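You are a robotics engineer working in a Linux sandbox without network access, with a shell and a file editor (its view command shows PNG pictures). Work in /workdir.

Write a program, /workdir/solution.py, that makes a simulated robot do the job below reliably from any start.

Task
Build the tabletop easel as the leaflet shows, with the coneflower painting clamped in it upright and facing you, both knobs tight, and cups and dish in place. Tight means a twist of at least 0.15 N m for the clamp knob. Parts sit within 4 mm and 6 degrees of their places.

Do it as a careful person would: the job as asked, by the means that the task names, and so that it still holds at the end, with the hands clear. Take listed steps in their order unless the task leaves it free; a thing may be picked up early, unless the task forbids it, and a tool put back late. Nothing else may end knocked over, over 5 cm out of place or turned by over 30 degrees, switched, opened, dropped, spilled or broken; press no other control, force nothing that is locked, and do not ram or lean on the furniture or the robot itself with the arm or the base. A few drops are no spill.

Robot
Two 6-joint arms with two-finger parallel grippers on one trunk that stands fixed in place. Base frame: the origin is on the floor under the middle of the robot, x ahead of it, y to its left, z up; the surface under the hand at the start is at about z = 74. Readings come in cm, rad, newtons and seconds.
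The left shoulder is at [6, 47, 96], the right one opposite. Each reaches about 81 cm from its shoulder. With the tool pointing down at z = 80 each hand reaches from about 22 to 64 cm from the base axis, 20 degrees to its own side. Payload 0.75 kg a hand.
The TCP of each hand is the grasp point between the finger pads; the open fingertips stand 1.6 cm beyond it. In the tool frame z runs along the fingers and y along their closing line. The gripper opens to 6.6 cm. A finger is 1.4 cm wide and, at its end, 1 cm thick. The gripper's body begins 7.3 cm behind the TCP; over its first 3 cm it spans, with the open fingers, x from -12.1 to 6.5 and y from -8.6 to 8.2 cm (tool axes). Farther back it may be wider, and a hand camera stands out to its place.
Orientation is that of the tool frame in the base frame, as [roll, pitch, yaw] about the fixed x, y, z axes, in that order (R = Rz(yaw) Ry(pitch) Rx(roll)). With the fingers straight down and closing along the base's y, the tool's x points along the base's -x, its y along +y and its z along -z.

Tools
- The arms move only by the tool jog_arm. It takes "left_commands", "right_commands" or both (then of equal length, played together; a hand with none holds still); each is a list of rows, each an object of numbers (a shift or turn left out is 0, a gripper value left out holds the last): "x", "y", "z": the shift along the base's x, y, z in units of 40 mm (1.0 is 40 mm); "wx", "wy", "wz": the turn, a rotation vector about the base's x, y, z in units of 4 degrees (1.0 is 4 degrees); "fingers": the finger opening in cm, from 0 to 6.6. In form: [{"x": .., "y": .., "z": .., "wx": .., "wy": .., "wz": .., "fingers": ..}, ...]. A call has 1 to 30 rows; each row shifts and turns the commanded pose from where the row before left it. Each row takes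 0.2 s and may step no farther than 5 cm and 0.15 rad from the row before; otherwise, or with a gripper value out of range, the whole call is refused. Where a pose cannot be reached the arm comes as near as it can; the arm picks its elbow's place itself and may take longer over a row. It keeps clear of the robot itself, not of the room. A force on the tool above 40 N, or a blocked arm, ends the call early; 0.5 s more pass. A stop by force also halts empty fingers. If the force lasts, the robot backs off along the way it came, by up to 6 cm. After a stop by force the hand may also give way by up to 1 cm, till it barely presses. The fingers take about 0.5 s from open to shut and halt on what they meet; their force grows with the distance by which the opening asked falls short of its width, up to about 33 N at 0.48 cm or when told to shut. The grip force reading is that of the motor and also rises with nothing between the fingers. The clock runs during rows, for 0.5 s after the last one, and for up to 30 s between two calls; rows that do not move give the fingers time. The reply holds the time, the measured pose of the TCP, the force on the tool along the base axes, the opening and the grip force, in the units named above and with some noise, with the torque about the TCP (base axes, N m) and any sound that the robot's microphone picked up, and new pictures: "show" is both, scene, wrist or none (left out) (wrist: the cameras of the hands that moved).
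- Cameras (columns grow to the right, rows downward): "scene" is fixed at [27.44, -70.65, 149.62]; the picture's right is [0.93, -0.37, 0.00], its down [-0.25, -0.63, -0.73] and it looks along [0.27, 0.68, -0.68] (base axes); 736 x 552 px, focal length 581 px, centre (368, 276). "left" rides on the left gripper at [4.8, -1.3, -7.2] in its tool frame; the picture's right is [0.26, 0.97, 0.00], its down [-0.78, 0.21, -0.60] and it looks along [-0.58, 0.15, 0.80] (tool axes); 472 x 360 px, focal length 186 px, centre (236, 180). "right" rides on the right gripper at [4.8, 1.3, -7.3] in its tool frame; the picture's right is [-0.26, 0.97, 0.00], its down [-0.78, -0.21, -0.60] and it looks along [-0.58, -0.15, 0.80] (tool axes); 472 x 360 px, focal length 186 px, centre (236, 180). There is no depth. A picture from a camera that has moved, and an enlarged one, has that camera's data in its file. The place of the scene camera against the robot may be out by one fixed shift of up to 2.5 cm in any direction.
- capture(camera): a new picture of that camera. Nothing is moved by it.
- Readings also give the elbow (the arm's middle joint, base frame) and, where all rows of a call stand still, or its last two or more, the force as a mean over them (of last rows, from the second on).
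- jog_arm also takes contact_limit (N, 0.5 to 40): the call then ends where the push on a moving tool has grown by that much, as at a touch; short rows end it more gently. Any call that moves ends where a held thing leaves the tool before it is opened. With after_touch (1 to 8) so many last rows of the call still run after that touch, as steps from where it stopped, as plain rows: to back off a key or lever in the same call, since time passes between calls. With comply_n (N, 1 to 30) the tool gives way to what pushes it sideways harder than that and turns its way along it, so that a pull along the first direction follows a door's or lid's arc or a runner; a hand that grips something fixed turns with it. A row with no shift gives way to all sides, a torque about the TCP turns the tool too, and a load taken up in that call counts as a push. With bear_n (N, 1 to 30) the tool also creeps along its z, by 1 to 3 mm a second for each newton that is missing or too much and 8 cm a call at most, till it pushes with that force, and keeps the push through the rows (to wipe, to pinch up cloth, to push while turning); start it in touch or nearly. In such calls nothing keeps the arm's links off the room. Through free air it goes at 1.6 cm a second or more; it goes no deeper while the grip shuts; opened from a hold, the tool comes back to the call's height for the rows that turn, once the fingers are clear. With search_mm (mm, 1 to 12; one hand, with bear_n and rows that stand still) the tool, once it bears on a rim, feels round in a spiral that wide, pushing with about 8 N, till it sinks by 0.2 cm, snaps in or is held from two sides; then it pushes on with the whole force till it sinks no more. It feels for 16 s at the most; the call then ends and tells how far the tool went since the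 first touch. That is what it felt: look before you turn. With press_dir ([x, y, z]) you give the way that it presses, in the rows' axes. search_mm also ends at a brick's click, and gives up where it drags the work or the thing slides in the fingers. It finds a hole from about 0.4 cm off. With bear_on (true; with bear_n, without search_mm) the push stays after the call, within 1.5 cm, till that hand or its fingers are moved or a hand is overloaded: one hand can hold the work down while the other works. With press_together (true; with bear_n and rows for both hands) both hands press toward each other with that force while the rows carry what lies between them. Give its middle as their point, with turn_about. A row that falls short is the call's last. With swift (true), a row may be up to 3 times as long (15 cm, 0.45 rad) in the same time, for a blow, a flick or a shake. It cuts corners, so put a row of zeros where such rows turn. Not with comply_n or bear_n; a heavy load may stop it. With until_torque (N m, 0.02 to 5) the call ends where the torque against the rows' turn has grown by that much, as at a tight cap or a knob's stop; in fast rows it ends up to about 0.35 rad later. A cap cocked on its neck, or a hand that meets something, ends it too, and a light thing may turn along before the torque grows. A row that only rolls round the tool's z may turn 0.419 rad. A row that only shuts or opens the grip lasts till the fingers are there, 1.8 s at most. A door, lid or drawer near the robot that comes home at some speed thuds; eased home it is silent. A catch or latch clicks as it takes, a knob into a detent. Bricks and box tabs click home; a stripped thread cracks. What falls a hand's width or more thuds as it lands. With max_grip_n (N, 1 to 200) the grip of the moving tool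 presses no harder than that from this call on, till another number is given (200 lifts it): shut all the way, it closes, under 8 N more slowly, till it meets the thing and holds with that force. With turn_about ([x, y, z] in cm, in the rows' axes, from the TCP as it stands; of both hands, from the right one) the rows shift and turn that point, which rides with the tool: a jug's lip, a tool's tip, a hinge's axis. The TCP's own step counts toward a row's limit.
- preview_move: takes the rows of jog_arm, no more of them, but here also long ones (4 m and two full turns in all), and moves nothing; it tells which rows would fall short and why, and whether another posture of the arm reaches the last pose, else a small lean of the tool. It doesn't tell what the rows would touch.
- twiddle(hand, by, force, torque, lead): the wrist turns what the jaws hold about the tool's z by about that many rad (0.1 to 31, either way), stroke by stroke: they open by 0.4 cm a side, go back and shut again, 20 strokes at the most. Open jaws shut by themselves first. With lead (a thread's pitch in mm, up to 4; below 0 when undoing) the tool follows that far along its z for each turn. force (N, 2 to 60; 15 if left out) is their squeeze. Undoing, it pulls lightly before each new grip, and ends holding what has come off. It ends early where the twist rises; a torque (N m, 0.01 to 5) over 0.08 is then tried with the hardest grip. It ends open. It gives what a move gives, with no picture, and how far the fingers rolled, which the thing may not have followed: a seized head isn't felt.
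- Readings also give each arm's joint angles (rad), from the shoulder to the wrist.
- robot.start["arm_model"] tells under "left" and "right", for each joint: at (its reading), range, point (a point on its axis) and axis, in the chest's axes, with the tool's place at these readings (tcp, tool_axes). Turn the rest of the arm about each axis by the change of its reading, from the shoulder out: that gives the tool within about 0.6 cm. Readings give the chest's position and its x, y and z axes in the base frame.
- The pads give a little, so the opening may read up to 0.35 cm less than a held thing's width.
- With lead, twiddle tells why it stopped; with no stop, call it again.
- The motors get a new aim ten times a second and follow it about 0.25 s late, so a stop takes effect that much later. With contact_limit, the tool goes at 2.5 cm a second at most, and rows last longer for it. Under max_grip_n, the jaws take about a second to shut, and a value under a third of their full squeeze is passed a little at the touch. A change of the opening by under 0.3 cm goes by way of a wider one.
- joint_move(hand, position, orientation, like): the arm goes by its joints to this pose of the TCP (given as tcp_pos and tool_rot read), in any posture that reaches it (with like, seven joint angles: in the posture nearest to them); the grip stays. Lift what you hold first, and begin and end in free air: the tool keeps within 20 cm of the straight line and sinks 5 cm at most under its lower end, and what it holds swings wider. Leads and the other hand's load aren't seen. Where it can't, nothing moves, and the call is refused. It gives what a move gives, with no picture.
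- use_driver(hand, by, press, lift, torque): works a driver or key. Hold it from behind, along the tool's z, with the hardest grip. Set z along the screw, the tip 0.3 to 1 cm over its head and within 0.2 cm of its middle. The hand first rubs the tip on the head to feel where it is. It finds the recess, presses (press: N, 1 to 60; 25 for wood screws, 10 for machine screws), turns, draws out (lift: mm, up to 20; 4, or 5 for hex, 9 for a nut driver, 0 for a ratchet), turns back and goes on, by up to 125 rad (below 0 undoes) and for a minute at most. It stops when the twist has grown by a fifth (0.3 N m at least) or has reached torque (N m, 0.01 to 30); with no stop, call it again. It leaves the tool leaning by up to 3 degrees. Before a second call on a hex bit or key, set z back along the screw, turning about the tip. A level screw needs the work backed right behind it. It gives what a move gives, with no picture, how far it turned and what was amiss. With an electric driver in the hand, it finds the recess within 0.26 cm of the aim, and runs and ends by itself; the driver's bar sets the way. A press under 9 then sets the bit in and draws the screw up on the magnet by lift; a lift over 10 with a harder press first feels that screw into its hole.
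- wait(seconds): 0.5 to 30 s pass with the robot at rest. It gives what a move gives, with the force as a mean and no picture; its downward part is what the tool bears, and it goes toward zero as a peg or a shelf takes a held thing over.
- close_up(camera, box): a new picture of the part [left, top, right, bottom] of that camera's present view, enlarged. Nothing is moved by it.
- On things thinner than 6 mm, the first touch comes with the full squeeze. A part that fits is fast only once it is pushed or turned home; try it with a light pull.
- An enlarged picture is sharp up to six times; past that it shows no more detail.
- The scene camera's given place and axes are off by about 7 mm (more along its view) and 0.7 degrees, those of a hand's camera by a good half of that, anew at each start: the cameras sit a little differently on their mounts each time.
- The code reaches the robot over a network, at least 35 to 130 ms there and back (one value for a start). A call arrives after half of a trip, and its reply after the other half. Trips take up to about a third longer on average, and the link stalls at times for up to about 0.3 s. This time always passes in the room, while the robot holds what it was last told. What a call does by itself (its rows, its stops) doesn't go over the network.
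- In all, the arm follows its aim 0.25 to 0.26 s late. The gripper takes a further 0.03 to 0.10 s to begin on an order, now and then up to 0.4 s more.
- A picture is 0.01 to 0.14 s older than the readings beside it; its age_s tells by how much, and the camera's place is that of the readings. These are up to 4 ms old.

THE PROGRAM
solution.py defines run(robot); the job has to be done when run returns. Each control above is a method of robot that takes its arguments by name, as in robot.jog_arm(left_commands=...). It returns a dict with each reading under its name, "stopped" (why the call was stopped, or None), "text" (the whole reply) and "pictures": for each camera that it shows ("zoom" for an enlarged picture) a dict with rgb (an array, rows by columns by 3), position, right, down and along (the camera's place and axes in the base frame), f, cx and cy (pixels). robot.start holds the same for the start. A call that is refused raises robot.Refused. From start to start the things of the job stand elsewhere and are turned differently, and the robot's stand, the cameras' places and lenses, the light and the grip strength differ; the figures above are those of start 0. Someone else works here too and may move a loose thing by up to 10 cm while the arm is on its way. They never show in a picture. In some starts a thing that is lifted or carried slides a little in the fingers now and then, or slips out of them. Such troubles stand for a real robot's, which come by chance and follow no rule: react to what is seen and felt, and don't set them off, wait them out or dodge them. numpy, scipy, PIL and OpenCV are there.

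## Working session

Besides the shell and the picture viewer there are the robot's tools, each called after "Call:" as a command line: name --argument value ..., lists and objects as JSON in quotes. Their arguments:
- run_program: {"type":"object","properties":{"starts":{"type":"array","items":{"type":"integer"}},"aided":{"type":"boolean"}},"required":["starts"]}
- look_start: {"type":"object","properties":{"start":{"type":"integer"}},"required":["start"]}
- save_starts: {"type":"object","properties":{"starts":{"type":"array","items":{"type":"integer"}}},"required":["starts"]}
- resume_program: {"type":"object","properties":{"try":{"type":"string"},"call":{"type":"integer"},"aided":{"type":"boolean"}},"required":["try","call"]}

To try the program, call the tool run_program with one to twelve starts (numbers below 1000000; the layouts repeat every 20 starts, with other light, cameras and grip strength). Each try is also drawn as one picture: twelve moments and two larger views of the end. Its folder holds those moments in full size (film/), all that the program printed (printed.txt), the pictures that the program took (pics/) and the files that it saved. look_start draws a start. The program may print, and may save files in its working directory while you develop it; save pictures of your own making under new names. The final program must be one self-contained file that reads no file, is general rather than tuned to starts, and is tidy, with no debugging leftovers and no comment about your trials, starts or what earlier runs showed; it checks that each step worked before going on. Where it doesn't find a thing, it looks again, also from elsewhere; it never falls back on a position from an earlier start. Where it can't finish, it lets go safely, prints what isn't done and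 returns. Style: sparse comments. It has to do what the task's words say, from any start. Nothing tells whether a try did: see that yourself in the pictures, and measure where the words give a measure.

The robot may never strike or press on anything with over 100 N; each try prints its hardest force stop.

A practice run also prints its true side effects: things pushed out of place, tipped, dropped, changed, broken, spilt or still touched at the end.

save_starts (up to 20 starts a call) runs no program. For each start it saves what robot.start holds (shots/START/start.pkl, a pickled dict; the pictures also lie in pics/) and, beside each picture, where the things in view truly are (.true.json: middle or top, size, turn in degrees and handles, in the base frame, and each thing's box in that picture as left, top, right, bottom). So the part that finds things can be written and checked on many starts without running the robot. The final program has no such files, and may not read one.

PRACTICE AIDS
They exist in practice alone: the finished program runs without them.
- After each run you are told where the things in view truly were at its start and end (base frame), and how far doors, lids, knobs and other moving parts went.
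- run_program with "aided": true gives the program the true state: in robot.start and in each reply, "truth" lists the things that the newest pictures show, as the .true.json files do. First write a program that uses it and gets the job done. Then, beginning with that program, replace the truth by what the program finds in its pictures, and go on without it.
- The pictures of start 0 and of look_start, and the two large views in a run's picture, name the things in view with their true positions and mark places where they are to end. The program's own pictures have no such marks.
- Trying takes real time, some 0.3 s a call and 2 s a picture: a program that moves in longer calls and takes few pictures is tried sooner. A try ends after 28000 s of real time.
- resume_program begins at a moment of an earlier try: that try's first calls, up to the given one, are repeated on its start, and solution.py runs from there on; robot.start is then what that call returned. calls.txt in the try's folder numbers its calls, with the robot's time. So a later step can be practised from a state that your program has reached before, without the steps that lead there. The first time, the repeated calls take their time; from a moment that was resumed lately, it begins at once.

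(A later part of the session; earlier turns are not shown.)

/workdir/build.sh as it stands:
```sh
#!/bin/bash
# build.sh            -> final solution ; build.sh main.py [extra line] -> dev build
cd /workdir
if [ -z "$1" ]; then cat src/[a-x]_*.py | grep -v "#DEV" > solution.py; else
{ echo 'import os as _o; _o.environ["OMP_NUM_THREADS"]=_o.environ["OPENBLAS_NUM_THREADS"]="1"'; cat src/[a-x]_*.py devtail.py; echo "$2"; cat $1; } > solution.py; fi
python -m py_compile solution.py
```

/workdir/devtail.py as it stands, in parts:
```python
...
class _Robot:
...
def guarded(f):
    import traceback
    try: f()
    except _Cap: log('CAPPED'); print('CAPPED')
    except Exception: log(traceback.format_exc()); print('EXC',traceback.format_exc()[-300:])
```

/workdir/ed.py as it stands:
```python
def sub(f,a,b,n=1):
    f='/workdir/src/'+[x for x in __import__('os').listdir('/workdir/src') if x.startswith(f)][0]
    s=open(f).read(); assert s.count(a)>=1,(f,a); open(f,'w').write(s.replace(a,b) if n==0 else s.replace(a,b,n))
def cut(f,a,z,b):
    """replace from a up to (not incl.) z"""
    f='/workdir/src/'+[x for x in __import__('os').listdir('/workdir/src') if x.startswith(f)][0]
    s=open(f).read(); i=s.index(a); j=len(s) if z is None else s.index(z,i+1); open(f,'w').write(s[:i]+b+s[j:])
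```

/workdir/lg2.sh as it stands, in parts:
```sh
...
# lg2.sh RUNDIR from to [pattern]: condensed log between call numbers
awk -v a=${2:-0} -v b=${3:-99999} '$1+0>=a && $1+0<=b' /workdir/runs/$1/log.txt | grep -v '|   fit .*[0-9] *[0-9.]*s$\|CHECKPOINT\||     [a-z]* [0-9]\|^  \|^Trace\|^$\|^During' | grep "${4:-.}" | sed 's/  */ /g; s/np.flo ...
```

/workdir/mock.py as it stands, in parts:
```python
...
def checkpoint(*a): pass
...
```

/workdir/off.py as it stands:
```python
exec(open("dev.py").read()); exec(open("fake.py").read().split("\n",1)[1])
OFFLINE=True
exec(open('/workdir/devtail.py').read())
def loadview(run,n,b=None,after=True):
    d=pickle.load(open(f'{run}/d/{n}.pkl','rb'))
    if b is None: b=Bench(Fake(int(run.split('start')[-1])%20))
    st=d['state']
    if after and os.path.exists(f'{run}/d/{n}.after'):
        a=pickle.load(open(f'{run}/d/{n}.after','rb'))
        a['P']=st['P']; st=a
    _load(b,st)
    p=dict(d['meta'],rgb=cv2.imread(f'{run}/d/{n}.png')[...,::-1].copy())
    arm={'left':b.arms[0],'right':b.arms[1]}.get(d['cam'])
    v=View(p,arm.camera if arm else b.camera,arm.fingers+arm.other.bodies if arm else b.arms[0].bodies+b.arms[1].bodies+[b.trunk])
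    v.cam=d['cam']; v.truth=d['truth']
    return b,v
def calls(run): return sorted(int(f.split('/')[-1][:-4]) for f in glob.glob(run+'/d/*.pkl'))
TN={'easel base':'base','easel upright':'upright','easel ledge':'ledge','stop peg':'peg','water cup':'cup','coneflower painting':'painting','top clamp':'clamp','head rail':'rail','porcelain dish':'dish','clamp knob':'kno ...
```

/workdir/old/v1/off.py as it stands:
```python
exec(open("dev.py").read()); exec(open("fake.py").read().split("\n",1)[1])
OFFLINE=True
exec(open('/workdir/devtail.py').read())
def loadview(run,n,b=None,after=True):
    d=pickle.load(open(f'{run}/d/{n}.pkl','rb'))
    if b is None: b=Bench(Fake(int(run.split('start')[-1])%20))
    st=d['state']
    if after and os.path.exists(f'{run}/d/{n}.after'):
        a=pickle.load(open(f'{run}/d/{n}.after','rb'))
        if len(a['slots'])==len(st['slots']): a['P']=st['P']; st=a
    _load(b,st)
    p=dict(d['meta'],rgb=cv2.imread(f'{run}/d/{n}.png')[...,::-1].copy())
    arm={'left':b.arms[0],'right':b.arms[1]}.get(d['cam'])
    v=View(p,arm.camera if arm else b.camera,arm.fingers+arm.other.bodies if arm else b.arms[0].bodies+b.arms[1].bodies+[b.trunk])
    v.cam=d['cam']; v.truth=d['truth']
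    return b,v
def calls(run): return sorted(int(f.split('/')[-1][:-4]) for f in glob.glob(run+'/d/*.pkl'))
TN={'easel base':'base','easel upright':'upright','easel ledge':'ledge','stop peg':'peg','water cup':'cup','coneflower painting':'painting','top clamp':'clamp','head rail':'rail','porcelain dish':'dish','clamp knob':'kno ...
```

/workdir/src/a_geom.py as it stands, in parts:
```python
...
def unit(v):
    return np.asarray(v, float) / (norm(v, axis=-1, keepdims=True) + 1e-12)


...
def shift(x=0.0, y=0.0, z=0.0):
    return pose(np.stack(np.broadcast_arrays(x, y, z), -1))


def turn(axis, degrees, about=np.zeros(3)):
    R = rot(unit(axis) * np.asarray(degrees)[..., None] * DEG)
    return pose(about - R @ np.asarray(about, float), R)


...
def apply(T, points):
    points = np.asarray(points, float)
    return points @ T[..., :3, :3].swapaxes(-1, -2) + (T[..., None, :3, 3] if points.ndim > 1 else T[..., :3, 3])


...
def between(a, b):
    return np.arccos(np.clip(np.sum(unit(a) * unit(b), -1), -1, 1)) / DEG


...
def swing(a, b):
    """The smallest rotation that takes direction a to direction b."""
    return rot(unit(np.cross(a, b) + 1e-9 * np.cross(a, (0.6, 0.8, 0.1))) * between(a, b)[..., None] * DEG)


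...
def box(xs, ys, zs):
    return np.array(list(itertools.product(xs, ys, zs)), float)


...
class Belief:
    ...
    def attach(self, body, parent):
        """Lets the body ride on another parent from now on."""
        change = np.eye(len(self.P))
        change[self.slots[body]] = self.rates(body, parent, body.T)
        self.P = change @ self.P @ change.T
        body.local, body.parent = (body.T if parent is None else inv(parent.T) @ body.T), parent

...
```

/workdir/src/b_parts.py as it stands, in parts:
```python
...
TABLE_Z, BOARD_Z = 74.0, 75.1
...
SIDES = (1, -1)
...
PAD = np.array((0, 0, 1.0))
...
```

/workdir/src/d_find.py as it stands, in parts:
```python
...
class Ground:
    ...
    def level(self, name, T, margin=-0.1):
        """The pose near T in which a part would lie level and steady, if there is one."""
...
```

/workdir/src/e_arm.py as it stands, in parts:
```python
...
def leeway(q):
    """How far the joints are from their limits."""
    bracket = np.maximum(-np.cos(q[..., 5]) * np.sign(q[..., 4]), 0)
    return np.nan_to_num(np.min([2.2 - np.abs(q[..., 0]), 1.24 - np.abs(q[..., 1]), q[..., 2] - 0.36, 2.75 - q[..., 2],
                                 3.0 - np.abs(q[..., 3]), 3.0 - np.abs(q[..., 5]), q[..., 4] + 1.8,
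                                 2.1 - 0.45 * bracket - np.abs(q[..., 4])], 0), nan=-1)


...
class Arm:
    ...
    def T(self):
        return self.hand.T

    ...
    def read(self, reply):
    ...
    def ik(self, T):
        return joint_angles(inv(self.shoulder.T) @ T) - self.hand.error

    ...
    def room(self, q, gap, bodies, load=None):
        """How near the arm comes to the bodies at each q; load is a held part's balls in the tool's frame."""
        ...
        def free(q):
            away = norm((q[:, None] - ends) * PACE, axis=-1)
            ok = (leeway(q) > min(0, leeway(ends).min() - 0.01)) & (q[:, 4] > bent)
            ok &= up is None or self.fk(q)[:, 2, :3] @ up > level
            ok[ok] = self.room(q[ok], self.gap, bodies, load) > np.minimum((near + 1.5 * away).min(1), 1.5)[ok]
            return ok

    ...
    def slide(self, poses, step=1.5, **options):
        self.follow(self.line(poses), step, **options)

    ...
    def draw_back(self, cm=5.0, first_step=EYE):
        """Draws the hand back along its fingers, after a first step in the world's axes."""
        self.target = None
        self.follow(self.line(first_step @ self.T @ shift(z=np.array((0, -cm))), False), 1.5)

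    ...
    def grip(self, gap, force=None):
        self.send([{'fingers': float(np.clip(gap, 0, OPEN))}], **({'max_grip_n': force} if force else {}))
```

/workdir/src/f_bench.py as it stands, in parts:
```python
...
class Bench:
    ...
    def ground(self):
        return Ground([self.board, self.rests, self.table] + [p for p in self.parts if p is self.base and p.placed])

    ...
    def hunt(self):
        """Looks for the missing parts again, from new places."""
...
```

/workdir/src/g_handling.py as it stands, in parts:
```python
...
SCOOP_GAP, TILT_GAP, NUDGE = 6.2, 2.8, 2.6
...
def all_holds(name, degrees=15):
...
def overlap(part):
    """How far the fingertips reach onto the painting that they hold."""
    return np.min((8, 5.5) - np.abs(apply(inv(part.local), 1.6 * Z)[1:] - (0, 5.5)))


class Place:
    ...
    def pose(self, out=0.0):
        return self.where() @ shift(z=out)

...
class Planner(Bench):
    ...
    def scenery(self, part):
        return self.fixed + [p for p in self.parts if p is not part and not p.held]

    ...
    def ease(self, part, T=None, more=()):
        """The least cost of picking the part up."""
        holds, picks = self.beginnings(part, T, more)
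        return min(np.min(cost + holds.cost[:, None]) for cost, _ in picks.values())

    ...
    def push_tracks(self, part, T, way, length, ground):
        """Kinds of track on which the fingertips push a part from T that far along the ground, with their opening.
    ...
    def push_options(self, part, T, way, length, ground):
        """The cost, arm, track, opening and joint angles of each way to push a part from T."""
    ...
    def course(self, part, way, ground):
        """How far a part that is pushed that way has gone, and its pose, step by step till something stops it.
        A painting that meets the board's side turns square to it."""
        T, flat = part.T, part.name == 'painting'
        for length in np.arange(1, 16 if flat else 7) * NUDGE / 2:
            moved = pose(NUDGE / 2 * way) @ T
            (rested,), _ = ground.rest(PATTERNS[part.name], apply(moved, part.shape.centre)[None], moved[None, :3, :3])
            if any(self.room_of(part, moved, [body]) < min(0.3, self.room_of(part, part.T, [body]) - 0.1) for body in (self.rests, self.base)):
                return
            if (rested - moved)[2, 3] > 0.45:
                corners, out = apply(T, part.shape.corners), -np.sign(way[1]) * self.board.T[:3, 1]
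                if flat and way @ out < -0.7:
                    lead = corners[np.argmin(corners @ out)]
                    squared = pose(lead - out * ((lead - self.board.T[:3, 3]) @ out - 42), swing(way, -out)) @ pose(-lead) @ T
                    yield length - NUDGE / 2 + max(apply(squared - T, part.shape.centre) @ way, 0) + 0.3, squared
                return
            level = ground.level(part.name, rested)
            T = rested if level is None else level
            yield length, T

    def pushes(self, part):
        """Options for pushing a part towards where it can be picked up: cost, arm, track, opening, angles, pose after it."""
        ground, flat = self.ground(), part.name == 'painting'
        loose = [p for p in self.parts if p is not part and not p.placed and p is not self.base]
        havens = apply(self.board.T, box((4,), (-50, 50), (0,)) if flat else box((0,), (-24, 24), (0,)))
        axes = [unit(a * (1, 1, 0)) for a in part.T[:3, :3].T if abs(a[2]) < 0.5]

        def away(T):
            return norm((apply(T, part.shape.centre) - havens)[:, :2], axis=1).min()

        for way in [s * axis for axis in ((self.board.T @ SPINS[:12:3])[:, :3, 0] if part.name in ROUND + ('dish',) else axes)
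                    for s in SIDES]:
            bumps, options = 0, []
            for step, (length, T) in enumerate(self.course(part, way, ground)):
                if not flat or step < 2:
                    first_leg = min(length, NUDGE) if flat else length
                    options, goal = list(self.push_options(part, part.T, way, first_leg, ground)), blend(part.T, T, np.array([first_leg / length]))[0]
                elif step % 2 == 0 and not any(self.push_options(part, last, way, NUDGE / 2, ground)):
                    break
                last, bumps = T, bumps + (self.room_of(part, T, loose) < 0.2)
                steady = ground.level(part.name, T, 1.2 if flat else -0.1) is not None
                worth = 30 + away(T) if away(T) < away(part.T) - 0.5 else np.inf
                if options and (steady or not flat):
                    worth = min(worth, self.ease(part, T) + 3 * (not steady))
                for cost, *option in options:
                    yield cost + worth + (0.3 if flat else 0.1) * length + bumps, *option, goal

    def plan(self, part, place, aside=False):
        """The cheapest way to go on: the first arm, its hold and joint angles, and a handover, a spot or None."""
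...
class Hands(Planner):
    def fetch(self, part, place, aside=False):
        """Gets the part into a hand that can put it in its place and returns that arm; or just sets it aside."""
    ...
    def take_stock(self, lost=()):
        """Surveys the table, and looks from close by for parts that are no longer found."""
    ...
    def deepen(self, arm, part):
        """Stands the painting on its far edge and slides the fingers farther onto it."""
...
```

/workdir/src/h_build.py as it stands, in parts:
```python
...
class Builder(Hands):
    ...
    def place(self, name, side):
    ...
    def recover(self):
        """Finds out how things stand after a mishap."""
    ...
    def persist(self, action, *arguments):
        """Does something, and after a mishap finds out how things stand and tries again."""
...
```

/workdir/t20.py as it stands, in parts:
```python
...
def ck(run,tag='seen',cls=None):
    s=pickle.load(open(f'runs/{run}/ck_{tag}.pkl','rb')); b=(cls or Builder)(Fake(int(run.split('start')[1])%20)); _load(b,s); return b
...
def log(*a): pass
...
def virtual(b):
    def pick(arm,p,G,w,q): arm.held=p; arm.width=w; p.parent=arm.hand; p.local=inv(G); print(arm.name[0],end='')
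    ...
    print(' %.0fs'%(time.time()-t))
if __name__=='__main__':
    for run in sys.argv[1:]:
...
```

```bash
cd /workdir; cat > t29.py <<'E'
exec(open("t20.py").read().split("if __name__")[0])
def sketch(b,p,k):
    im=np.full((400,500,3),255,np.uint8); W=inv(b.board.T)
    f=lambda P:(np.c_[(62-apply(W,P)[:,1]),(20-apply(W,P)[:,0])]*10).astype(np.int32)
    for body,col in [(b.board,(150,200,230)),(b.rests,(40,90,140))]+[(q,(0,150,0)) for q in b.parts if q is not p]:
        for s in body.shape.solids: cv2.fillConvexPoly(im,cv2.convexHull(f(apply(body.T,s.corners))),col)
    cv2.polylines(im,[cv2.convexHull(f(p.corners))],True,(0,0,255),1); cv2.putText(im,str(k),(5,20),0,.7,(0,0,0)); return im
ims=[]
for run in sys.argv[1:]:
    b=ck(run); virtual(b); p=b.kit[3]; print(run,'board',b.board.T[:2,3],apply(inv(b.board.T),p.centre),'tilt %.1f'%between(p.T[:3,0],-Z),'ease',b.ease(p))
    ims.append(sketch(b,p,run))
    print('  ',sorted([(round(o[0]),o[1].name[0],(o[-1]-p.T)[:2,3].round(0).tolist()) for o in b.pushes(p) if o[0]<99])[:8])
    try: b.free(p); print('ease',b.ease(p))
    except Mishap as e: print('FAIL',e)
while len(ims)%3: ims.append(ims[0]*0)
cv2.imwrite('v/a.png',np.vstack([np.hstack(ims[i:i+3]) for i in range(0,len(ims),3)]))
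E
time python t29.py 024_start{1,8,14,17,18,19}
```

```text
024_start1 board [49.8 -6. ] [10.62 29.27  0.28] tilt 0.4 ease inf
   [(18, 'l', [-1.0, 2.0]), (19, 'l', [-1.0, 2.0]), (54, 'l', [-1.0, 2.0]), (54, 'l', [-1.0, 2.0]), (54, 'l', [-1.0, 2.0]), (54, 'l', [-1.0, 2.0]), (54, 'l', [-1.0, 2.0]), (54, 'l', [-1.0, 2.0])]
[push painting 18 [-1.  2.]][push painting 16 [-1.  2.]][push painting 13 [-1.  2.]][push painting 10 [-1.  2.]]ease 4.8887685669445835
024_start8 board [44.9 -1.1] [ 2.5  44.09 -0.1 ] tilt 5.7 ease inf
   [(34, 'l', [1.0, 2.0]), (34, 'l', [1.0, 2.0]), (35, 'l', [1.0, 2.0]), (36, 'l', [1.0, 2.0]), (36, 'l', [1.0, 2.0]), (37, 'l', [0.0, 1.0]), (37, 'l', [1.0, 2.0]), (39, 'l', [1.0, 2.0])]
[push painting 34 [1. 2.]][push painting 33 [1. 2.]]FAIL no push for painting
024_start14 board [47.   0.3] [ 5.13 43.18  0.08] tilt 6.6 ease inf
   [(10, 'l', [0.0, -3.0]), (11, 'l', [0.0, -3.0]), (13, 'l', [0.0, -3.0])]
[push painting 10 [ 0. -3.]][push painting 8 [ 0. -1.]]ease 5.081144191425181
024_start17 board [44.2  3.8] [-0.53 42.84  0.32] tilt 5.8 ease inf
   [(8, 'l', [2.0, -2.0]), (9, 'l', [2.0, -2.0]), (10, 'l', [2.0, -2.0]), (12, 'l', [2.0, -2.0])]
[push painting 8 [ 2. -2.]]ease 5.215187239256013
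024_start18 board [46.3  8.7] [ 4.72 45.97 -0.06] tilt 4.8 ease inf
   [(9, 'l', [-0.0, -3.0]), (9, 'l', [-0.0, -3.0]), (9, 'l', [-0.0, -3.0]), (34, 'l', [0.0, 3.0]), (34, 'l', [0.0, 3.0]), (35, 'l', [0.0, 1.0]), (35, 'l', [0.0, 3.0]), (36, 'l', [0.0, 3.0])]
[push painting 9 [-0. -3.]][push painting 8 [-0. -3.]][push painting 7 [-0. -1.]]ease 5.0476796549993885
024_start19 board [47.   8.7] [ 2.4  46.47 -0.24] tilt 3.7 ease inf
   [(34, 'l', [-0.0, 3.0]), (35, 'l', [-0.0, 1.0])]
[push painting 34 [-0.  3.]][push painting 10 [-3. -0.]][push painting 9 [-3. -0.]][push painting 8 [-3. -0.]][push painting 8 [-3. -0.]][push painting 7 [-1. -0.]]ease 4.709049767940134
real	1m10.764s
user	1m2.083s
sys	0m8.621s
```

View /workdir/v/a.png

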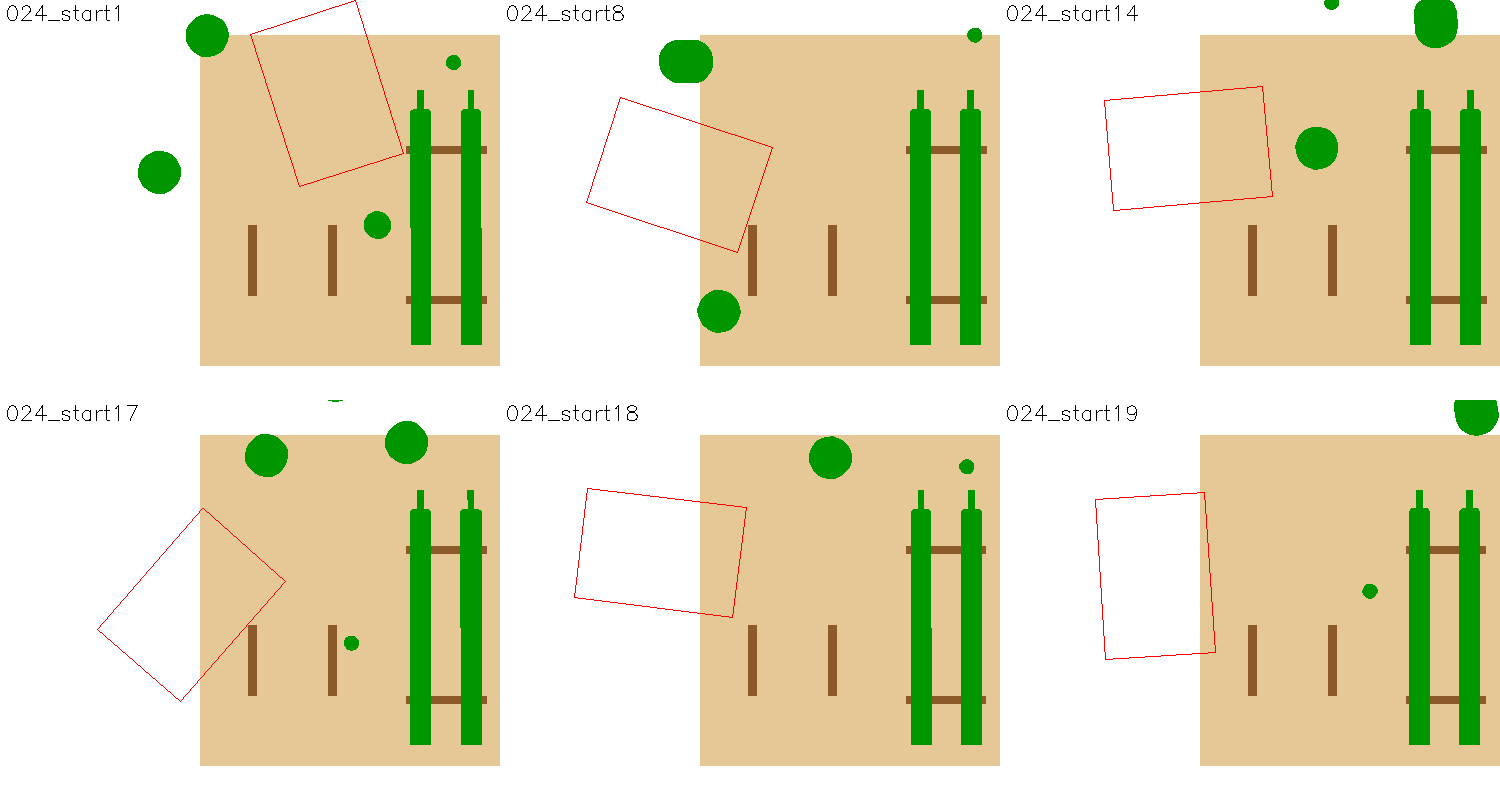

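```bash
cd /workdir; cat > exp7.py <<'E'
_scoop=scoop; WANT=[None]
def scoop(T,G,ground):
    tr,gap,under=_scoop(T,G,ground)
    return tr,gap,under*((-tr[:,0,2,2]>.95)==WANT[0])
def job(robot):
    n=int(_os.getcwd().split('start')[-1]); WANT[0]=n>20
    b=Builder(robot); b.persist(b.get_bearings); checkpoint('seen'); p=b.kit[3]; pl=b.place('painting',0)
    su=b.scoop_up; at=[None]
    def scoop_up(arm,part,G):
        u=su(arm,part,G); at[0]=scoop(part.T,G[None],b.ground())[0][0],part.T; return u
    b.scoop_up=scoop_up
    for k in range(6):
        try:
            log('TRIAL',k,'at',apply(inv(b.board.T),p.centre),'up',p.T[2,:3])
            if not p.found: b.hunt()
            b.free(p)
            while not p.held:
                arm,G,w,q,then=b.plan(p,pl); log('   hold',arm.name,apply(G,PAD),'z',G[:3,2],'under',scoop(p.T,G[None],b.ground())[2])
                b.pick(arm,p,G,w,q)
            log('RESULT','overlap %.2f'%overlap(p),'gap',arm.gap)
            if k>=3 or _CALLS[1]>450:
                b.deepen(arm,p); arm=b.fetch(p,pl); log('FETCHED %.2f'%overlap(p)); return
            tr,T=at[0]; arm.slide(tr[-1],1); b.belief.attach(p,None); arm.held=None; arm.grip(TILT_GAP); arm.slide(shift(z=.15)@tr[::-1],1); arm.draw_back(6)
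            p.found=False; p.local=T; b.take_stock([p])
        except Mishap as e:
            log('MISHAP',e); b.recover()
def run(robot): guarded(lambda:job(_Robot(robot)))
E
cat > t30.py <<'E'
exec(open("t20.py").read().split("if __name__")[0])
exec(open("exp7.py").read().split("def job")[0])
for run in sys.argv[2:]:
    WANT[0]=sys.argv[1]=='p'
    b=ck(run); virtual(b); p=b.kit[3]; print(run,end=' ')
    try: b.free(p); print('ease %.1f'%b.ease(p),apply(inv(b.board.T),p.centre))
    except Mishap as e: print('FAIL',e,apply(inv(b.board.T),p.centre),p.T[2,:3])
E
(python t30.py p 024_start{1,8,14,17,18,19} > v/p.txt 2>&1 &  python t30.py j 024_start{1,8,14,17,18,19} > v/j.txt 2>&1; wait); cat v/p.txt v/j.txt
```

```text
024_start1 [push painting 54 [-0.  1.]][push painting 53 [-0.  1.]][push painting 52 [-0.  1.]][push painting 50 [-0.  1.]][push painting 49 [-0.  1.]][push painting 47 [-0.  1.]][push painting 46 [-0.  1.]][push painting 45 [-0.  1.]][push painting 43 [-0.  1.]][push painting 42 [-0.  1.]][push painting 41 [-0.  1.]][push painting 39 [-0.  1.]][push painting 38 [-0.  1.]][push painting 37 [-0.  1.]][push painting 35 [-0.  1.]]ease inf [ 4.68 47.85  0.2 ]
024_start8 [push painting 34 [1. 2.]][push painting 33 [1. 2.]]FAIL no push for painting [ 4.13 49.03  0.  ] [-1.    0.1  -0.02]
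024_start14 FAIL no push for painting [ 5.13 43.18  0.08] [-0.99  0.11  0.01]
024_start17 FAIL no push for painting [-0.53 42.84  0.32] [-0.99 -0.07 -0.07]
024_start18 [push painting 34 [0. 3.]][push painting 33 [0. 1.]][push painting 32 [-1.  0.]]FAIL no push for painting [ 3.9  50.   -0.19] [-1.   -0.08  0.01]
024_start19 [push painting 34 [-0.  3.]][push painting 10 [-3. -0.]][push painting 9 [-3. -0.]][push painting 8 [-3. -0.]][push painting 8 [-3. -0.]][push painting 7 [-1. -0.]]ease 4.7 [-9.44 48.29 -0.9 ]
024_start1 [push painting 18 [-1.  2.]][push painting 16 [-1.  2.]][push painting 13 [-1.  2.]][push painting 10 [-1.  2.]]ease 4.9 [ 7.45 39.18  0.2 ]
024_start8 [push painting 34 [1. 2.]][push painting 33 [1. 2.]]FAIL no push for painting [ 4.13 49.03  0.  ] [-1.    0.1  -0.02]
024_start14 [push painting 10 [ 0. -3.]][push painting 8 [ 0. -1.]]ease 5.1 [ 5.47 39.29  0.2 ]
024_start17 [push painting 8 [ 2. -2.]]ease 5.2 [ 1.43 41.13  0.2 ]
024_start18 [push painting 9 [-0. -3.]][push painting 8 [-0. -3.]][push painting 7 [-0. -1.]]ease 5.0 [ 3.93 39.52  0.2 ]
024_start19 [push painting 34 [-0.  3.]][push painting 33 [1. 0.]]FAIL no push for painting [ 3.53 49.15 -0.9 ] [-1.  0. -0.]
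```

```bash
cd /workdir; cat > t31.py <<'E'
exec(open("t20.py").read().split("if __name__")[0])
b=ck('024_start19'); virtual(b); p=b.kit[3]; arm=b.arms[0]
for q in b.kit:
    if q is not p and q is not b.base: q.found=False
for bx,by in ((47,8.7),(47,0),(50,-6)):
  b.board.local=shift(bx,by,BOARD_Z)
  for yaw,half in ((0,8),(90,5.5)):
    for x in (-6,0,5,10):
        R=turn(Z,yaw+90)[:3,:3]@swing(-X,Z)
        if abs(R[1,1])<.5: half=5.5
        else: half=8
        T=b.board.T@pose(np.array((x,42+half+.05,-.9))-R@p.shape.centre,R); p.local=T
        h=all_holds('painting'); G=h.G.reshape(-1,4,4); tr,gap,under=scoop(T,G,b.ground()); ok=np.flatnonzero(under>0)
        q=arm.ik(tr[ok]); lw=leeway(q); best=lw.min(1).max(1)
        if not len(ok): print(bx,by,half,x,'no track'); continue
        i=best.argmax(); j=lw[i].min(0).argmax()
        print(bx,by,half,x,len(ok),'ease %.1f'%b.ease(p),'lee',lw[i,:,j].round(2),'room',arm.room(np.nan_to_num(q[i,:,j]),2.8,b.scenery(p)).round(1))
E
python t31.py
```

```text
47 8.7 5.5 -6 12 ease 4.7 lee [0.71 0.68 0.69 0.74 0.78 0.7  0.51 0.77 0.68] room [-0.  -0.   2.6  3.   3.   3.   3.   3.   3. ]
47 8.7 5.5 0 12 ease 4.8 lee [0.66 0.67 0.72 0.75 0.74 0.66 0.47 0.71 0.83] room [-0.  -0.   2.6  3.   3.   3.   3.   3.   3. ]
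47 8.7 5.5 5 12 ease 4.8 lee [0.55 0.56 0.61 0.63 0.62 0.55 0.43 0.59 0.71] room [-0.  -0.   2.6  3.   3.   3.   3.   3.   3. ]
47 8.7 5.5 10 12 ease 5.0 lee [0.42 0.44 0.48 0.5  0.48 0.41 0.3  0.45 0.57] room [-0.  -0.   2.6  3.   3.   3.   3.   3.   3. ]
47 8.7 8 -6 12 ease 5.1 lee [0.72 0.74 0.79 0.83 0.75 0.57 0.4  0.66 0.75] room [-0. -0.  3.  3.  3.  3.  3.  3.  3.]
47 8.7 8 0 12 ease 5.1 lee [0.61 0.63 0.71 0.76 0.71 0.53 0.38 0.63 0.86] room [-0. -0.  3.  3.  3.  3.  3.  3.  3.]
47 8.7 8 5 12 ease 5.2 lee [0.5  0.52 0.6  0.64 0.64 0.49 0.35 0.58 0.77] room [-0. -0.  3.  3.  3.  3.  3.  3.  3.]
47 8.7 8 10 12 ease 5.3 lee [0.37 0.39 0.46 0.5  0.5  0.42 0.3  0.51 0.62] room [-0. -0.  3.  3.  3.  3.  3.  3.  3.]
47 0 5.5 -6 12 ease 4.7 lee [0.69 0.67 0.68 0.71 0.74 0.76 0.64 0.72 0.69] room [-0.  -0.   2.6  3.   3.   3.   3.   3.   3. ]
47 0 5.5 0 12 ease 4.7 lee [0.72 0.73 0.79 0.83 0.82 0.76 0.62 0.79 0.81] room [-0.  -0.   2.6  3.   3.   3.   3.   3.   3. ]
47 0 5.5 5 12 ease 4.8 lee [0.61 0.62 0.67 0.71 0.7  0.65 0.53 0.67 0.77] room [-0.  -0.   2.6  3.   3.   3.   3.   3.   3. ]
47 0 5.5 10 12 ease 4.9 lee [0.49 0.5  0.54 0.57 0.56 0.51 0.41 0.54 0.63] room [-0.  -0.   2.6  3.   3.   3.   3.   3.   3. ]
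47 0 8 -6 12 ease 5.0 lee [0.62 0.6  0.61 0.65 0.68 0.69 0.57 0.64 0.62] room [-0. -0.  3.  3.  3.  3.  3.  3.  3.]
47 0 8 0 12 ease 5.0 lee [0.7  0.71 0.8  0.87 0.85 0.69 0.54 0.78 0.85] room [-0. -0.  3.  3.  3.  3.  3.  3.  3.]
47 0 8 5 12 ease 5.1 lee [0.59 0.6  0.68 0.74 0.76 0.65 0.52 0.74 0.85] room [-0. -0.  3.  3.  3.  3.  3.  3.  3.]
47 0 8 10 12 ease 5.2 lee [0.47 0.48 0.55 0.6  0.61 0.59 0.48 0.62 0.7 ] room [-0. -0.  3.  3.  3.  3.  3.  3.  3.]
50 -6 5.5 -6 12 ease 4.7 lee [0.71 0.7  0.71 0.72 0.73 0.74 0.7  0.72 0.72] room [-0.  -0.   2.6  3.   3.   3.   3.   3.   3. ]
50 -6 5.5 0 12 ease 4.8 lee [0.68 0.68 0.74 0.78 0.78 0.73 0.61 0.75 0.83] room [-0.  -0.   2.6  3.   3.   3.   3.   3.   3. ]
50 -6 5.5 5 12 ease 4.8 lee [0.56 0.56 0.62 0.65 0.65 0.61 0.5  0.62 0.7 ] room [-0.  -0.   2.6  3.   3.   3.   3.   3.   3. ]
50 -6 5.5 10 12 ease 5.0 lee [0.43 0.43 0.47 0.51 0.51 0.46 0.37 0.48 0.55] room [-0.  -0.   2.6  3.   3.   3.   3.   3.   3. ]
50 -6 8 -6 12 ease 5.0 lee [0.74 0.73 0.74 0.77 0.79 0.79 0.66 0.76 0.77] room [-0. -0.  3.  3.  3.  3.  3.  3.  3.]
50 -6 8 0 12 ease 5.0 lee [0.67 0.68 0.77 0.83 0.86 0.78 0.64 0.85 0.92] room [-0. -0.  3.  3.  3.  3.  3.  3.  3.]
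50 -6 8 5 12 ease 5.1 lee [0.56 0.56 0.64 0.7  0.72 0.69 0.6  0.72 0.78] room [-0. -0.  3.  3.  3.  3.  3.  3.  3.]
50 -6 8 10 12 ease 5.2 lee [0.42 0.43 0.5  0.55 0.57 0.54 0.47 0.57 0.62] room [-0. -0.  3.  3.  3.  3.  3.  3.  3.]
```

```bash
cd /workdir; grep -n "class Ground" -A52 src/d_find.py; cat > t32.py <<'E'
exec(open("t20.py").read().split("if __name__")[0])
def dbg(b,p):
    g=b.ground(); print('at',apply(inv(b.board.T),p.centre),p.T[2,:3])
    for ax in p.T[:3,1:3].T:
        for s in SIDES:
            way=s*unit(ax*(1,1,0)); c=list(b.course(p,way,g))
            tr=list(b.push_tracks(p,p.T,way,2.6,g))
            print('  way',way,'steps',len(c),'tracks',len(tr),'opts',[round(o[0],1) for o in b.push_options(p,p.T,way,2.6,g)],[(round(l,1),round(b.ease(p,T),1)) for l,T in c])
for run in sys.argv[1:]:
    b=ck(run); virtual(b); p=b.kit[3]; print(run)
    for k in range(4):
        dbg(b,p)
        o=min(b.pushes(p),key=first,default=[np.inf])
        if o[0]==np.inf: break
        p.local=o[-1]
E
python t32.py 024_start8 024_start19 2>&1 | sed 's/np.float64//g' | cut -c1-220
```

```text
69:class Ground:
70-    """The heights of what a part may lie on."""
71-
72-    def __init__(self, bodies):
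73-        self.middle, self.heights = bodies[0].T[:2, 3], np.full((600, 400), TABLE_Z - 9, np.float32)
74-        tops = [apply(body.T, solid.corners) for body in bodies for solid in body.shape.solids]
75-        for top in sorted(tops, key=lambda corners: corners[:, 2].max()):
76-            cv2.fillConvexPoly(self.heights, cv2.convexHull(self.cells(top).astype(np.int32)), float(top[:, 2].max()))
77-
78-    def cells(self, points):
79-        return np.clip((points[..., :2] - self.middle) * 4 + (200.5, 300.5), 0, (399, 599)).astype(int)
80-
81-    def height(self, points):
82-        cells = self.cells(points)
83-        return self.heights[cells[..., 1], cells[..., 0]]
84-
85-    def rest(self, pattern, places, R, ways=AROUND[::4], margin=-0.1):
86-        """Poses with these turns and their centres over these places, lowered till they touch; and how far from
87-        lying steady each is."""
88-        arms = (pattern.feet - np.float32(pattern.shape.centre)) @ np.float32(R).swapaxes(1, 2)
89-        gaps = arms[..., 2] - self.height(arms + np.float32(places[:, None]))
90-        lowest = gaps.min(1)
91-        arms -= np.float32(R @ pattern.weight)[:, None]
92-        wobble = np.max([(gaps + 9 * (arms @ way < margin)).min(1) for way in ways], 0) - lowest
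93-        return pose(np.c_[places[:, :2], -lowest] - R @ pattern.shape.centre, R), wobble
94-
95-    def level(self, name, T, margin=-0.1):
96-        """The pose near T in which a part would lie level and steady, if there is one."""
97-        ups, centre = np.array(UPS[name]), apply(T, SHAPES[name].centre)
98-        up = T[:3, :3] @ ups[np.argmax(ups @ T[2, :3])]
99-        (level,), (wobble,) = self.rest(PATTERNS[name], centre[None], (swing(up, Z) @ T[:3, :3])[None], AROUND, margin)
100-        if wobble < 0.12 and up[2] > 0.85 and abs(apply(level, SHAPES[name].centre)[2] - centre[2]) < 0.7:
101-            return level
102-
103-
104-class Search:
105-    """Looks for parts that lie on the table or the board, in views whose cameras have been placed."""
106-
107-    def __init__(self, views, board, leaflet, ground, known):
108-        self.views, self.board, self.leaflet, self.ground, self.known = views, board.T, leaflet.T, ground, list(known)
109-        self.clear = [1 - cv2.dilate(silhouette(v, v.screens), np.ones((9, 9))) for v in views]
110-        self.tints = [tints(v) for v in views]
111-        wood = [t[silhouette(v, [board]) * clear > silhouette(v, known)] for v, t, clear in zip(views, self.tints, self.clear)]
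112-        for view, tint in zip(views, self.tints):
113-            same = np.vstack([w[::7] for v, w in zip(views, wood) if v.source == view.source])
114-            tint -= np.median(same, 0) if len(same) > 50 else (0.08, -0.2, 5.2)
115-
116-    def score(self, pattern, T, likeness, blur):
117-        edges, colour, centres = np.zeros((2, len(T), 4)), np.zeros((2, len(T))), apply(T, pattern.shape.centre)
118-        for k, view in enumerate(self.views):
119-            scale = view.f / np.median(norm(centres - view.camera.T[:3, 3], axis=1))
120-            some = np.flatnonzero(view.within(view.project(centres), -0.5 * scale * pattern.shape.radius))
121-            if len(some):
024_start8
at [ 2.5  44.09 -0.1 ] [-1.    0.1  -0.02]
  way [-0.31 -0.95  0.  ] steps 0 tracks 1 opts [(1.6)] []
  way [ 0.31  0.95 -0.  ] steps 15 tracks 1 opts [(1.6)] [((1.3), (inf)), ((2.6), (inf)), ((3.9), (inf)), ((5.2), (inf)), ((6.5), (inf)), ((7.8), (inf)), ((9.1), (inf)), ((10.4), (inf)), ((11.7), (inf)), ((13.0), (8.0)),
  way [-0.95  0.31 -0.  ] steps 15 tracks 0 opts [] [((1.3), (inf)), ((2.6), (inf)), ((3.9), (inf)), ((5.2), (inf)), ((6.5), (inf)), ((7.8), (inf)), ((9.1), (inf)), ((10.4), (inf)), ((11.7), (inf)), ((13.0), (inf)), ((14
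  way [ 0.95 -0.31  0.  ] steps 15 tracks 1 opts [(1.7)] [((1.3), (inf)), ((2.6), (inf)), ((3.9), (inf)), ((5.2), (inf)), ((6.5), (inf)), ((7.8), (inf)), ((9.1), (inf)), ((10.4), (inf)), ((11.7), (inf)), ((13.0), (inf)),
at [ 3.31 46.56  0.  ] [-1.    0.1  -0.02]
  way [-0.31 -0.95  0.  ] steps 2 tracks 1 opts [(1.6)] [((1.3), (inf)), ((2.6), (inf))]
  way [ 0.31  0.95 -0.  ] steps 15 tracks 1 opts [(1.6)] [((1.3), (inf)), ((2.6), (inf)), ((3.9), (inf)), ((5.2), (inf)), ((6.5), (inf)), ((7.8), (inf)), ((9.1), (inf)), ((10.4), (8.0)), ((11.7), (6.5)), ((13.0), (6.3)),
  way [-0.95  0.31 -0.  ] steps 15 tracks 1 opts [] [((1.3), (inf)), ((2.6), (inf)), ((3.9), (inf)), ((5.2), (inf)), ((6.5), (inf)), ((7.8), (inf)), ((9.1), (inf)), ((10.4), (inf)), ((11.7), (inf)), ((13.0), (inf)), ((14
  way [ 0.95 -0.31  0.  ] steps 15 tracks 1 opts [(1.7)] [((1.3), (inf)), ((2.6), (inf)), ((3.9), (inf)), ((5.2), (inf)), ((6.5), (inf)), ((7.8), (inf)), ((9.1), (inf)), ((10.4), (inf)), ((11.7), (inf)), ((13.0), (inf)),
at [ 4.13 49.03  0.  ] [-1.    0.1  -0.02]
  way [-0.31 -0.95  0.  ] steps 4 tracks 1 opts [(1.6)] [((1.3), (inf)), ((2.6), (inf)), ((3.9), (inf)), ((5.2), (inf))]
  way [ 0.31  0.95 -0.  ] steps 15 tracks 1 opts [(1.6)] [((1.3), (inf)), ((2.6), (inf)), ((3.9), (inf)), ((5.2), (inf)), ((6.5), (inf)), ((7.8), (8.0)), ((9.1), (6.5)), ((10.4), (6.3)), ((11.7), (3.9)), ((13.0), (2.7)),
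  way [-0.95  0.31 -0.  ] steps 15 tracks 1 opts [] [((1.3), (inf)), ((2.6), (inf)), ((3.9), (inf)), ((5.2), (inf)), ((6.5), (inf)), ((7.8), (inf)), ((9.1), (inf)), ((10.4), (inf)), ((11.7), (inf)), ((13.0), (inf)), ((14
  way [ 0.95 -0.31  0.  ] steps 15 tracks 1 opts [(1.7)] [((1.3), (inf)), ((2.6), (inf)), ((3.9), (inf)), ((5.2), (inf)), ((6.5), (inf)), ((7.8), (inf)), ((9.1), (inf)), ((10.4), (inf)), ((11.7), (inf)), ((13.0), (inf)),
024_start19
at [ 2.4  46.47 -0.24] [-1.    0.01 -0.06]
  way [-1.   -0.07  0.  ] steps 15 tracks 1 opts [(1.7)] [((1.3), (inf)), ((2.6), (inf)), ((3.9), (inf)), ((5.2), (inf)), ((6.5), (inf)), ((7.8), (inf)), ((9.1), (inf)), ((10.4), (inf)), ((11.7), (inf)), ((13.0), (inf)),
  way [ 1.    0.07 -0.  ] steps 15 tracks 1 opts [(1.7)] [((1.3), (inf)), ((2.6), (inf)), ((3.9), (inf)), ((5.2), (inf)), ((6.5), (inf)), ((7.8), (inf)), ((9.1), (inf)), ((10.4), (inf)), ((11.7), (inf)), ((13.0), (inf)),
  way [-0.07  1.   -0.  ] steps 15 tracks 1 opts [(1.6)] [((1.3), (inf)), ((2.6), (inf)), ((3.9), (inf)), ((5.2), (inf)), ((6.5), (inf)), ((7.8), (inf)), ((9.1), (inf)), ((10.4), (inf)), ((11.7), (inf)), ((13.0), (inf)),
  way [ 0.07 -1.    0.  ] steps 2 tracks 1 opts [(1.6)] [((1.3), (inf)), ((2.6), (inf))]
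at [ 2.23 49.06 -0.9 ] [-1.  0.  0.]
  way [-1.   -0.07  0.  ] steps 15 tracks 1 opts [(1.7)] [((1.3), (inf)), ((2.6), (inf)), ((3.9), (inf)), ((5.2), (inf)), ((6.5), (inf)), ((7.8), (inf)), ((9.1), (inf)), ((10.4), (inf)), ((11.7), (4.7)), ((13.0), (4.7)),
  way [ 1.    0.07 -0.  ] steps 15 tracks 1 opts [(1.7)] [((1.3), (inf)), ((2.6), (inf)), ((3.9), (inf)), ((5.2), (inf)), ((6.5), (inf)), ((7.8), (inf)), ((9.1), (inf)), ((10.4), (inf)), ((11.7), (inf)), ((13.0), (inf)),
  way [-0.07  1.    0.  ] steps 15 tracks 0 opts [] [((1.3), (inf)), ((2.6), (inf)), ((3.9), (inf)), ((5.2), (inf)), ((6.5), (inf)), ((7.8), (inf)), ((9.1), (inf)), ((10.4), (inf)), ((11.7), (inf)), ((13.0), (inf)), ((14
  way [ 0.07 -1.   -0.  ] steps 1 tracks 1 opts [(1.6)] [((1.9), (4.8))]
at [-0.36 48.89 -0.9 ] [-1. -0.  0.]
  way [-1.   -0.07 -0.  ] steps 15 tracks 1 opts [(1.7)] [((1.3), (inf)), ((2.6), (inf)), ((3.9), (inf)), ((5.2), (inf)), ((6.5), (inf)), ((7.8), (inf)), ((9.1), (4.7)), ((10.4), (4.7)), ((11.7), (4.7)), ((13.0), (4.7)),
  way [1.   0.07 0.  ] steps 15 tracks 1 opts [(1.8)] [((1.3), (inf)), ((2.6), (inf)), ((3.9), (inf)), ((5.2), (inf)), ((6.5), (inf)), ((7.8), (inf)), ((9.1), (inf)), ((10.4), (inf)), ((11.7), (inf)), ((13.0), (inf)), ((
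  way [-0.07  1.    0.  ] steps 15 tracks 0 opts [] [((1.3), (inf)), ((2.6), (inf)), ((3.9), (inf)), ((5.2), (inf)), ((6.5), (inf)), ((7.8), (inf)), ((9.1), (inf)), ((10.4), (inf)), ((11.7), (inf)), ((13.0), (inf)), ((14
  way [ 0.07 -1.   -0.  ] steps 1 tracks 1 opts [(1.6)] [((1.7), (4.8))]
at [-2.96 48.72 -0.9 ] [-1. -0.  0.]
  way [-1.   -0.07 -0.  ] steps 15 tracks 1 opts [(1.7)] [((1.3), (inf)), ((2.6), (inf)), ((3.9), (inf)), ((5.2), (inf)), ((6.5), (4.7)), ((7.8), (4.7)), ((9.1), (4.7)), ((10.4), (4.7)), ((11.7), (4.7)), ((13.0), (4.8)),
  way [1.   0.07 0.  ] steps 15 tracks 1 opts [(1.8)] [((1.3), (inf)), ((2.6), (inf)), ((3.9), (inf)), ((5.2), (inf)), ((6.5), (inf)), ((7.8), (inf)), ((9.1), (inf)), ((10.4), (inf)), ((11.7), (inf)), ((13.0), (inf)), ((
  way [-0.07  1.    0.  ] steps 15 tracks 0 opts [] [((1.3), (inf)), ((2.6), (inf)), ((3.9), (inf)), ((5.2), (inf)), ((6.5), (inf)), ((7.8), (inf)), ((9.1), (inf)), ((10.4), (inf)), ((11.7), (inf)), ((13.0), (inf)), ((14
  way [ 0.07 -1.   -0.  ] steps 1 tracks 1 opts [(1.6)] [((1.5), (4.7))]
```

```bash
cd /workdir; cat > t22.py <<'E'
from ed import *
sub('d',"def level(self, name, T, margin=-0.1):","def level(self, name, T, margin=-0.1, drop=0.7):")
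sub('d',"centre[2]) < 0.7:","centre[2]) < drop:")
sub('g',"@ out - 42), swing","@ out - 42.25), swing")
sub('g',"part.shape.centre) @ way, 0) + 0.3, squared","part.shape.centre) @ way, 0) + 0.55, squared")
sub('g',"level = ground.level(part.name, rested)","level = ground.level(part.name, rested, drop=1.3)")
sub('g',"box((4,), (-50, 50), (0,))","box((4,), (-52, 52), (0,))")
E
python t22.py; (python t30.py p 024_start{8,14,17,18,19} > v/p.txt 2>&1 &  python t29.py 024_start{8,19} > v/j.txt 2>&1; wait); cat v/p.txt v/j.txt
```

```text
024_start8 [push painting 35 [1. 2.]][push painting 34 [1. 2.]][push painting 33 [1. 2.]][push painting 7 [-2.  0.]]ease 5.0 [ 2.17 50.25 -0.9 ]
024_start14 FAIL no push for painting [ 5.13 43.18  0.08] [-0.99  0.11  0.01]
024_start17 FAIL no push for painting [-0.53 42.84  0.32] [-0.99 -0.07 -0.07]
024_start18 [push painting 35 [0. 3.]][push painting 12 [-3.  0.]][push painting 12 [-3.  0.]][push painting 11 [-3.  0.]][push painting 10 [-3.  0.]][push painting 9 [-3.  0.]][push painting 8 [-3.  0.]][push painting 8 [-3.  0.]]ease 5.1 [-13.03  50.74  -0.9 ]
024_start19 [push painting 36 [-0.  3.]][push painting 7 [ 0. -1.]]ease 4.8 [ 2.61 47.75 -0.9 ]
024_start8 board [44.9 -1.1] [ 2.5  44.09 -0.1 ] tilt 5.7 ease inf
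   [(35, 'l', [1.0, 2.0]), (35, 'l', [1.0, 2.0]), (36, 'l', [1.0, 2.0]), (37, 'l', [1.0, 2.0]), (38, 'l', [1.0, 2.0]), (39, 'l', [0.0, 1.0])]
[push painting 35 [1. 2.]][push painting 34 [1. 2.]][push painting 33 [1. 2.]][push painting 7 [-2.  0.]]ease 5.049268199538532
024_start19 board [47.   8.7] [ 2.4  46.47 -0.24] tilt 3.7 ease inf
   [(36, 'l', [-0.0, 3.0]), (37, 'l', [-0.0, 1.0])]
[push painting 36 [-0.  3.]][push painting 7 [ 0. -1.]]ease 4.782370127490843
```

```bash
cd /workdir; cat > t22.py <<'E'
from ed import *
sub('g',"worth = 30 + away(T) if away(T) < away(part.T) - 0.5 else np.inf","worth = (8 + 0.5 * away(T) if flat else 30 + away(T)) if away(T) < away(part.T) - 0.5 else np.inf")
E
python t22.py; sed -i 's/WANT\[0\]=n>20/WANT[0]=n in (8,18,19,28,39)/' exp7.py; (python t30.py p 024_start{8,18,19} > v/p.txt 2>&1 &  python t30.py j 024_start{1,14,17,18} > v/j.txt 2>&1; wait); cat v/p.txt v/j.txt; rm -rf runs/024_*/d; ./build.sh exp7.py "LIMIT_=700; WALL_=2000"
```

```text
024_start8 [push painting 12 [1. 2.]][push painting 12 [1. 2.]][push painting 11 [0. 1.]][push painting 11 [0. 1.]][push painting 7 [-2.  0.]]ease 5.0 [ 2.17 50.25 -0.9 ]
024_start18 [push painting 12 [0. 3.]][push painting 11 [0. 3.]][push painting 7 [-1. -2.]]ease 5.1 [ 4.34 50.25 -0.9 ]
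024_start19 [push painting 12 [-0.  3.]][push painting 7 [ 0. -1.]]ease 4.8 [ 2.61 47.75 -0.9 ]
024_start1 [push painting 18 [-1.  2.]][push painting 16 [-1.  2.]][push painting 13 [-1.  2.]][push painting 10 [-1.  2.]]ease 4.9 [ 7.45 39.18  0.2 ]
024_start14 [push painting 10 [ 0. -3.]][push painting 8 [ 0. -1.]]ease 5.1 [ 5.47 39.29  0.2 ]
024_start17 [push painting 8 [ 2. -2.]]ease 5.2 [ 1.43 41.13  0.2 ]
024_start18 [push painting 9 [-0. -3.]][push painting 8 [-0. -3.]][push painting 7 [-0. -1.]]ease 5.0 [ 3.93 39.52  0.2 ]
```

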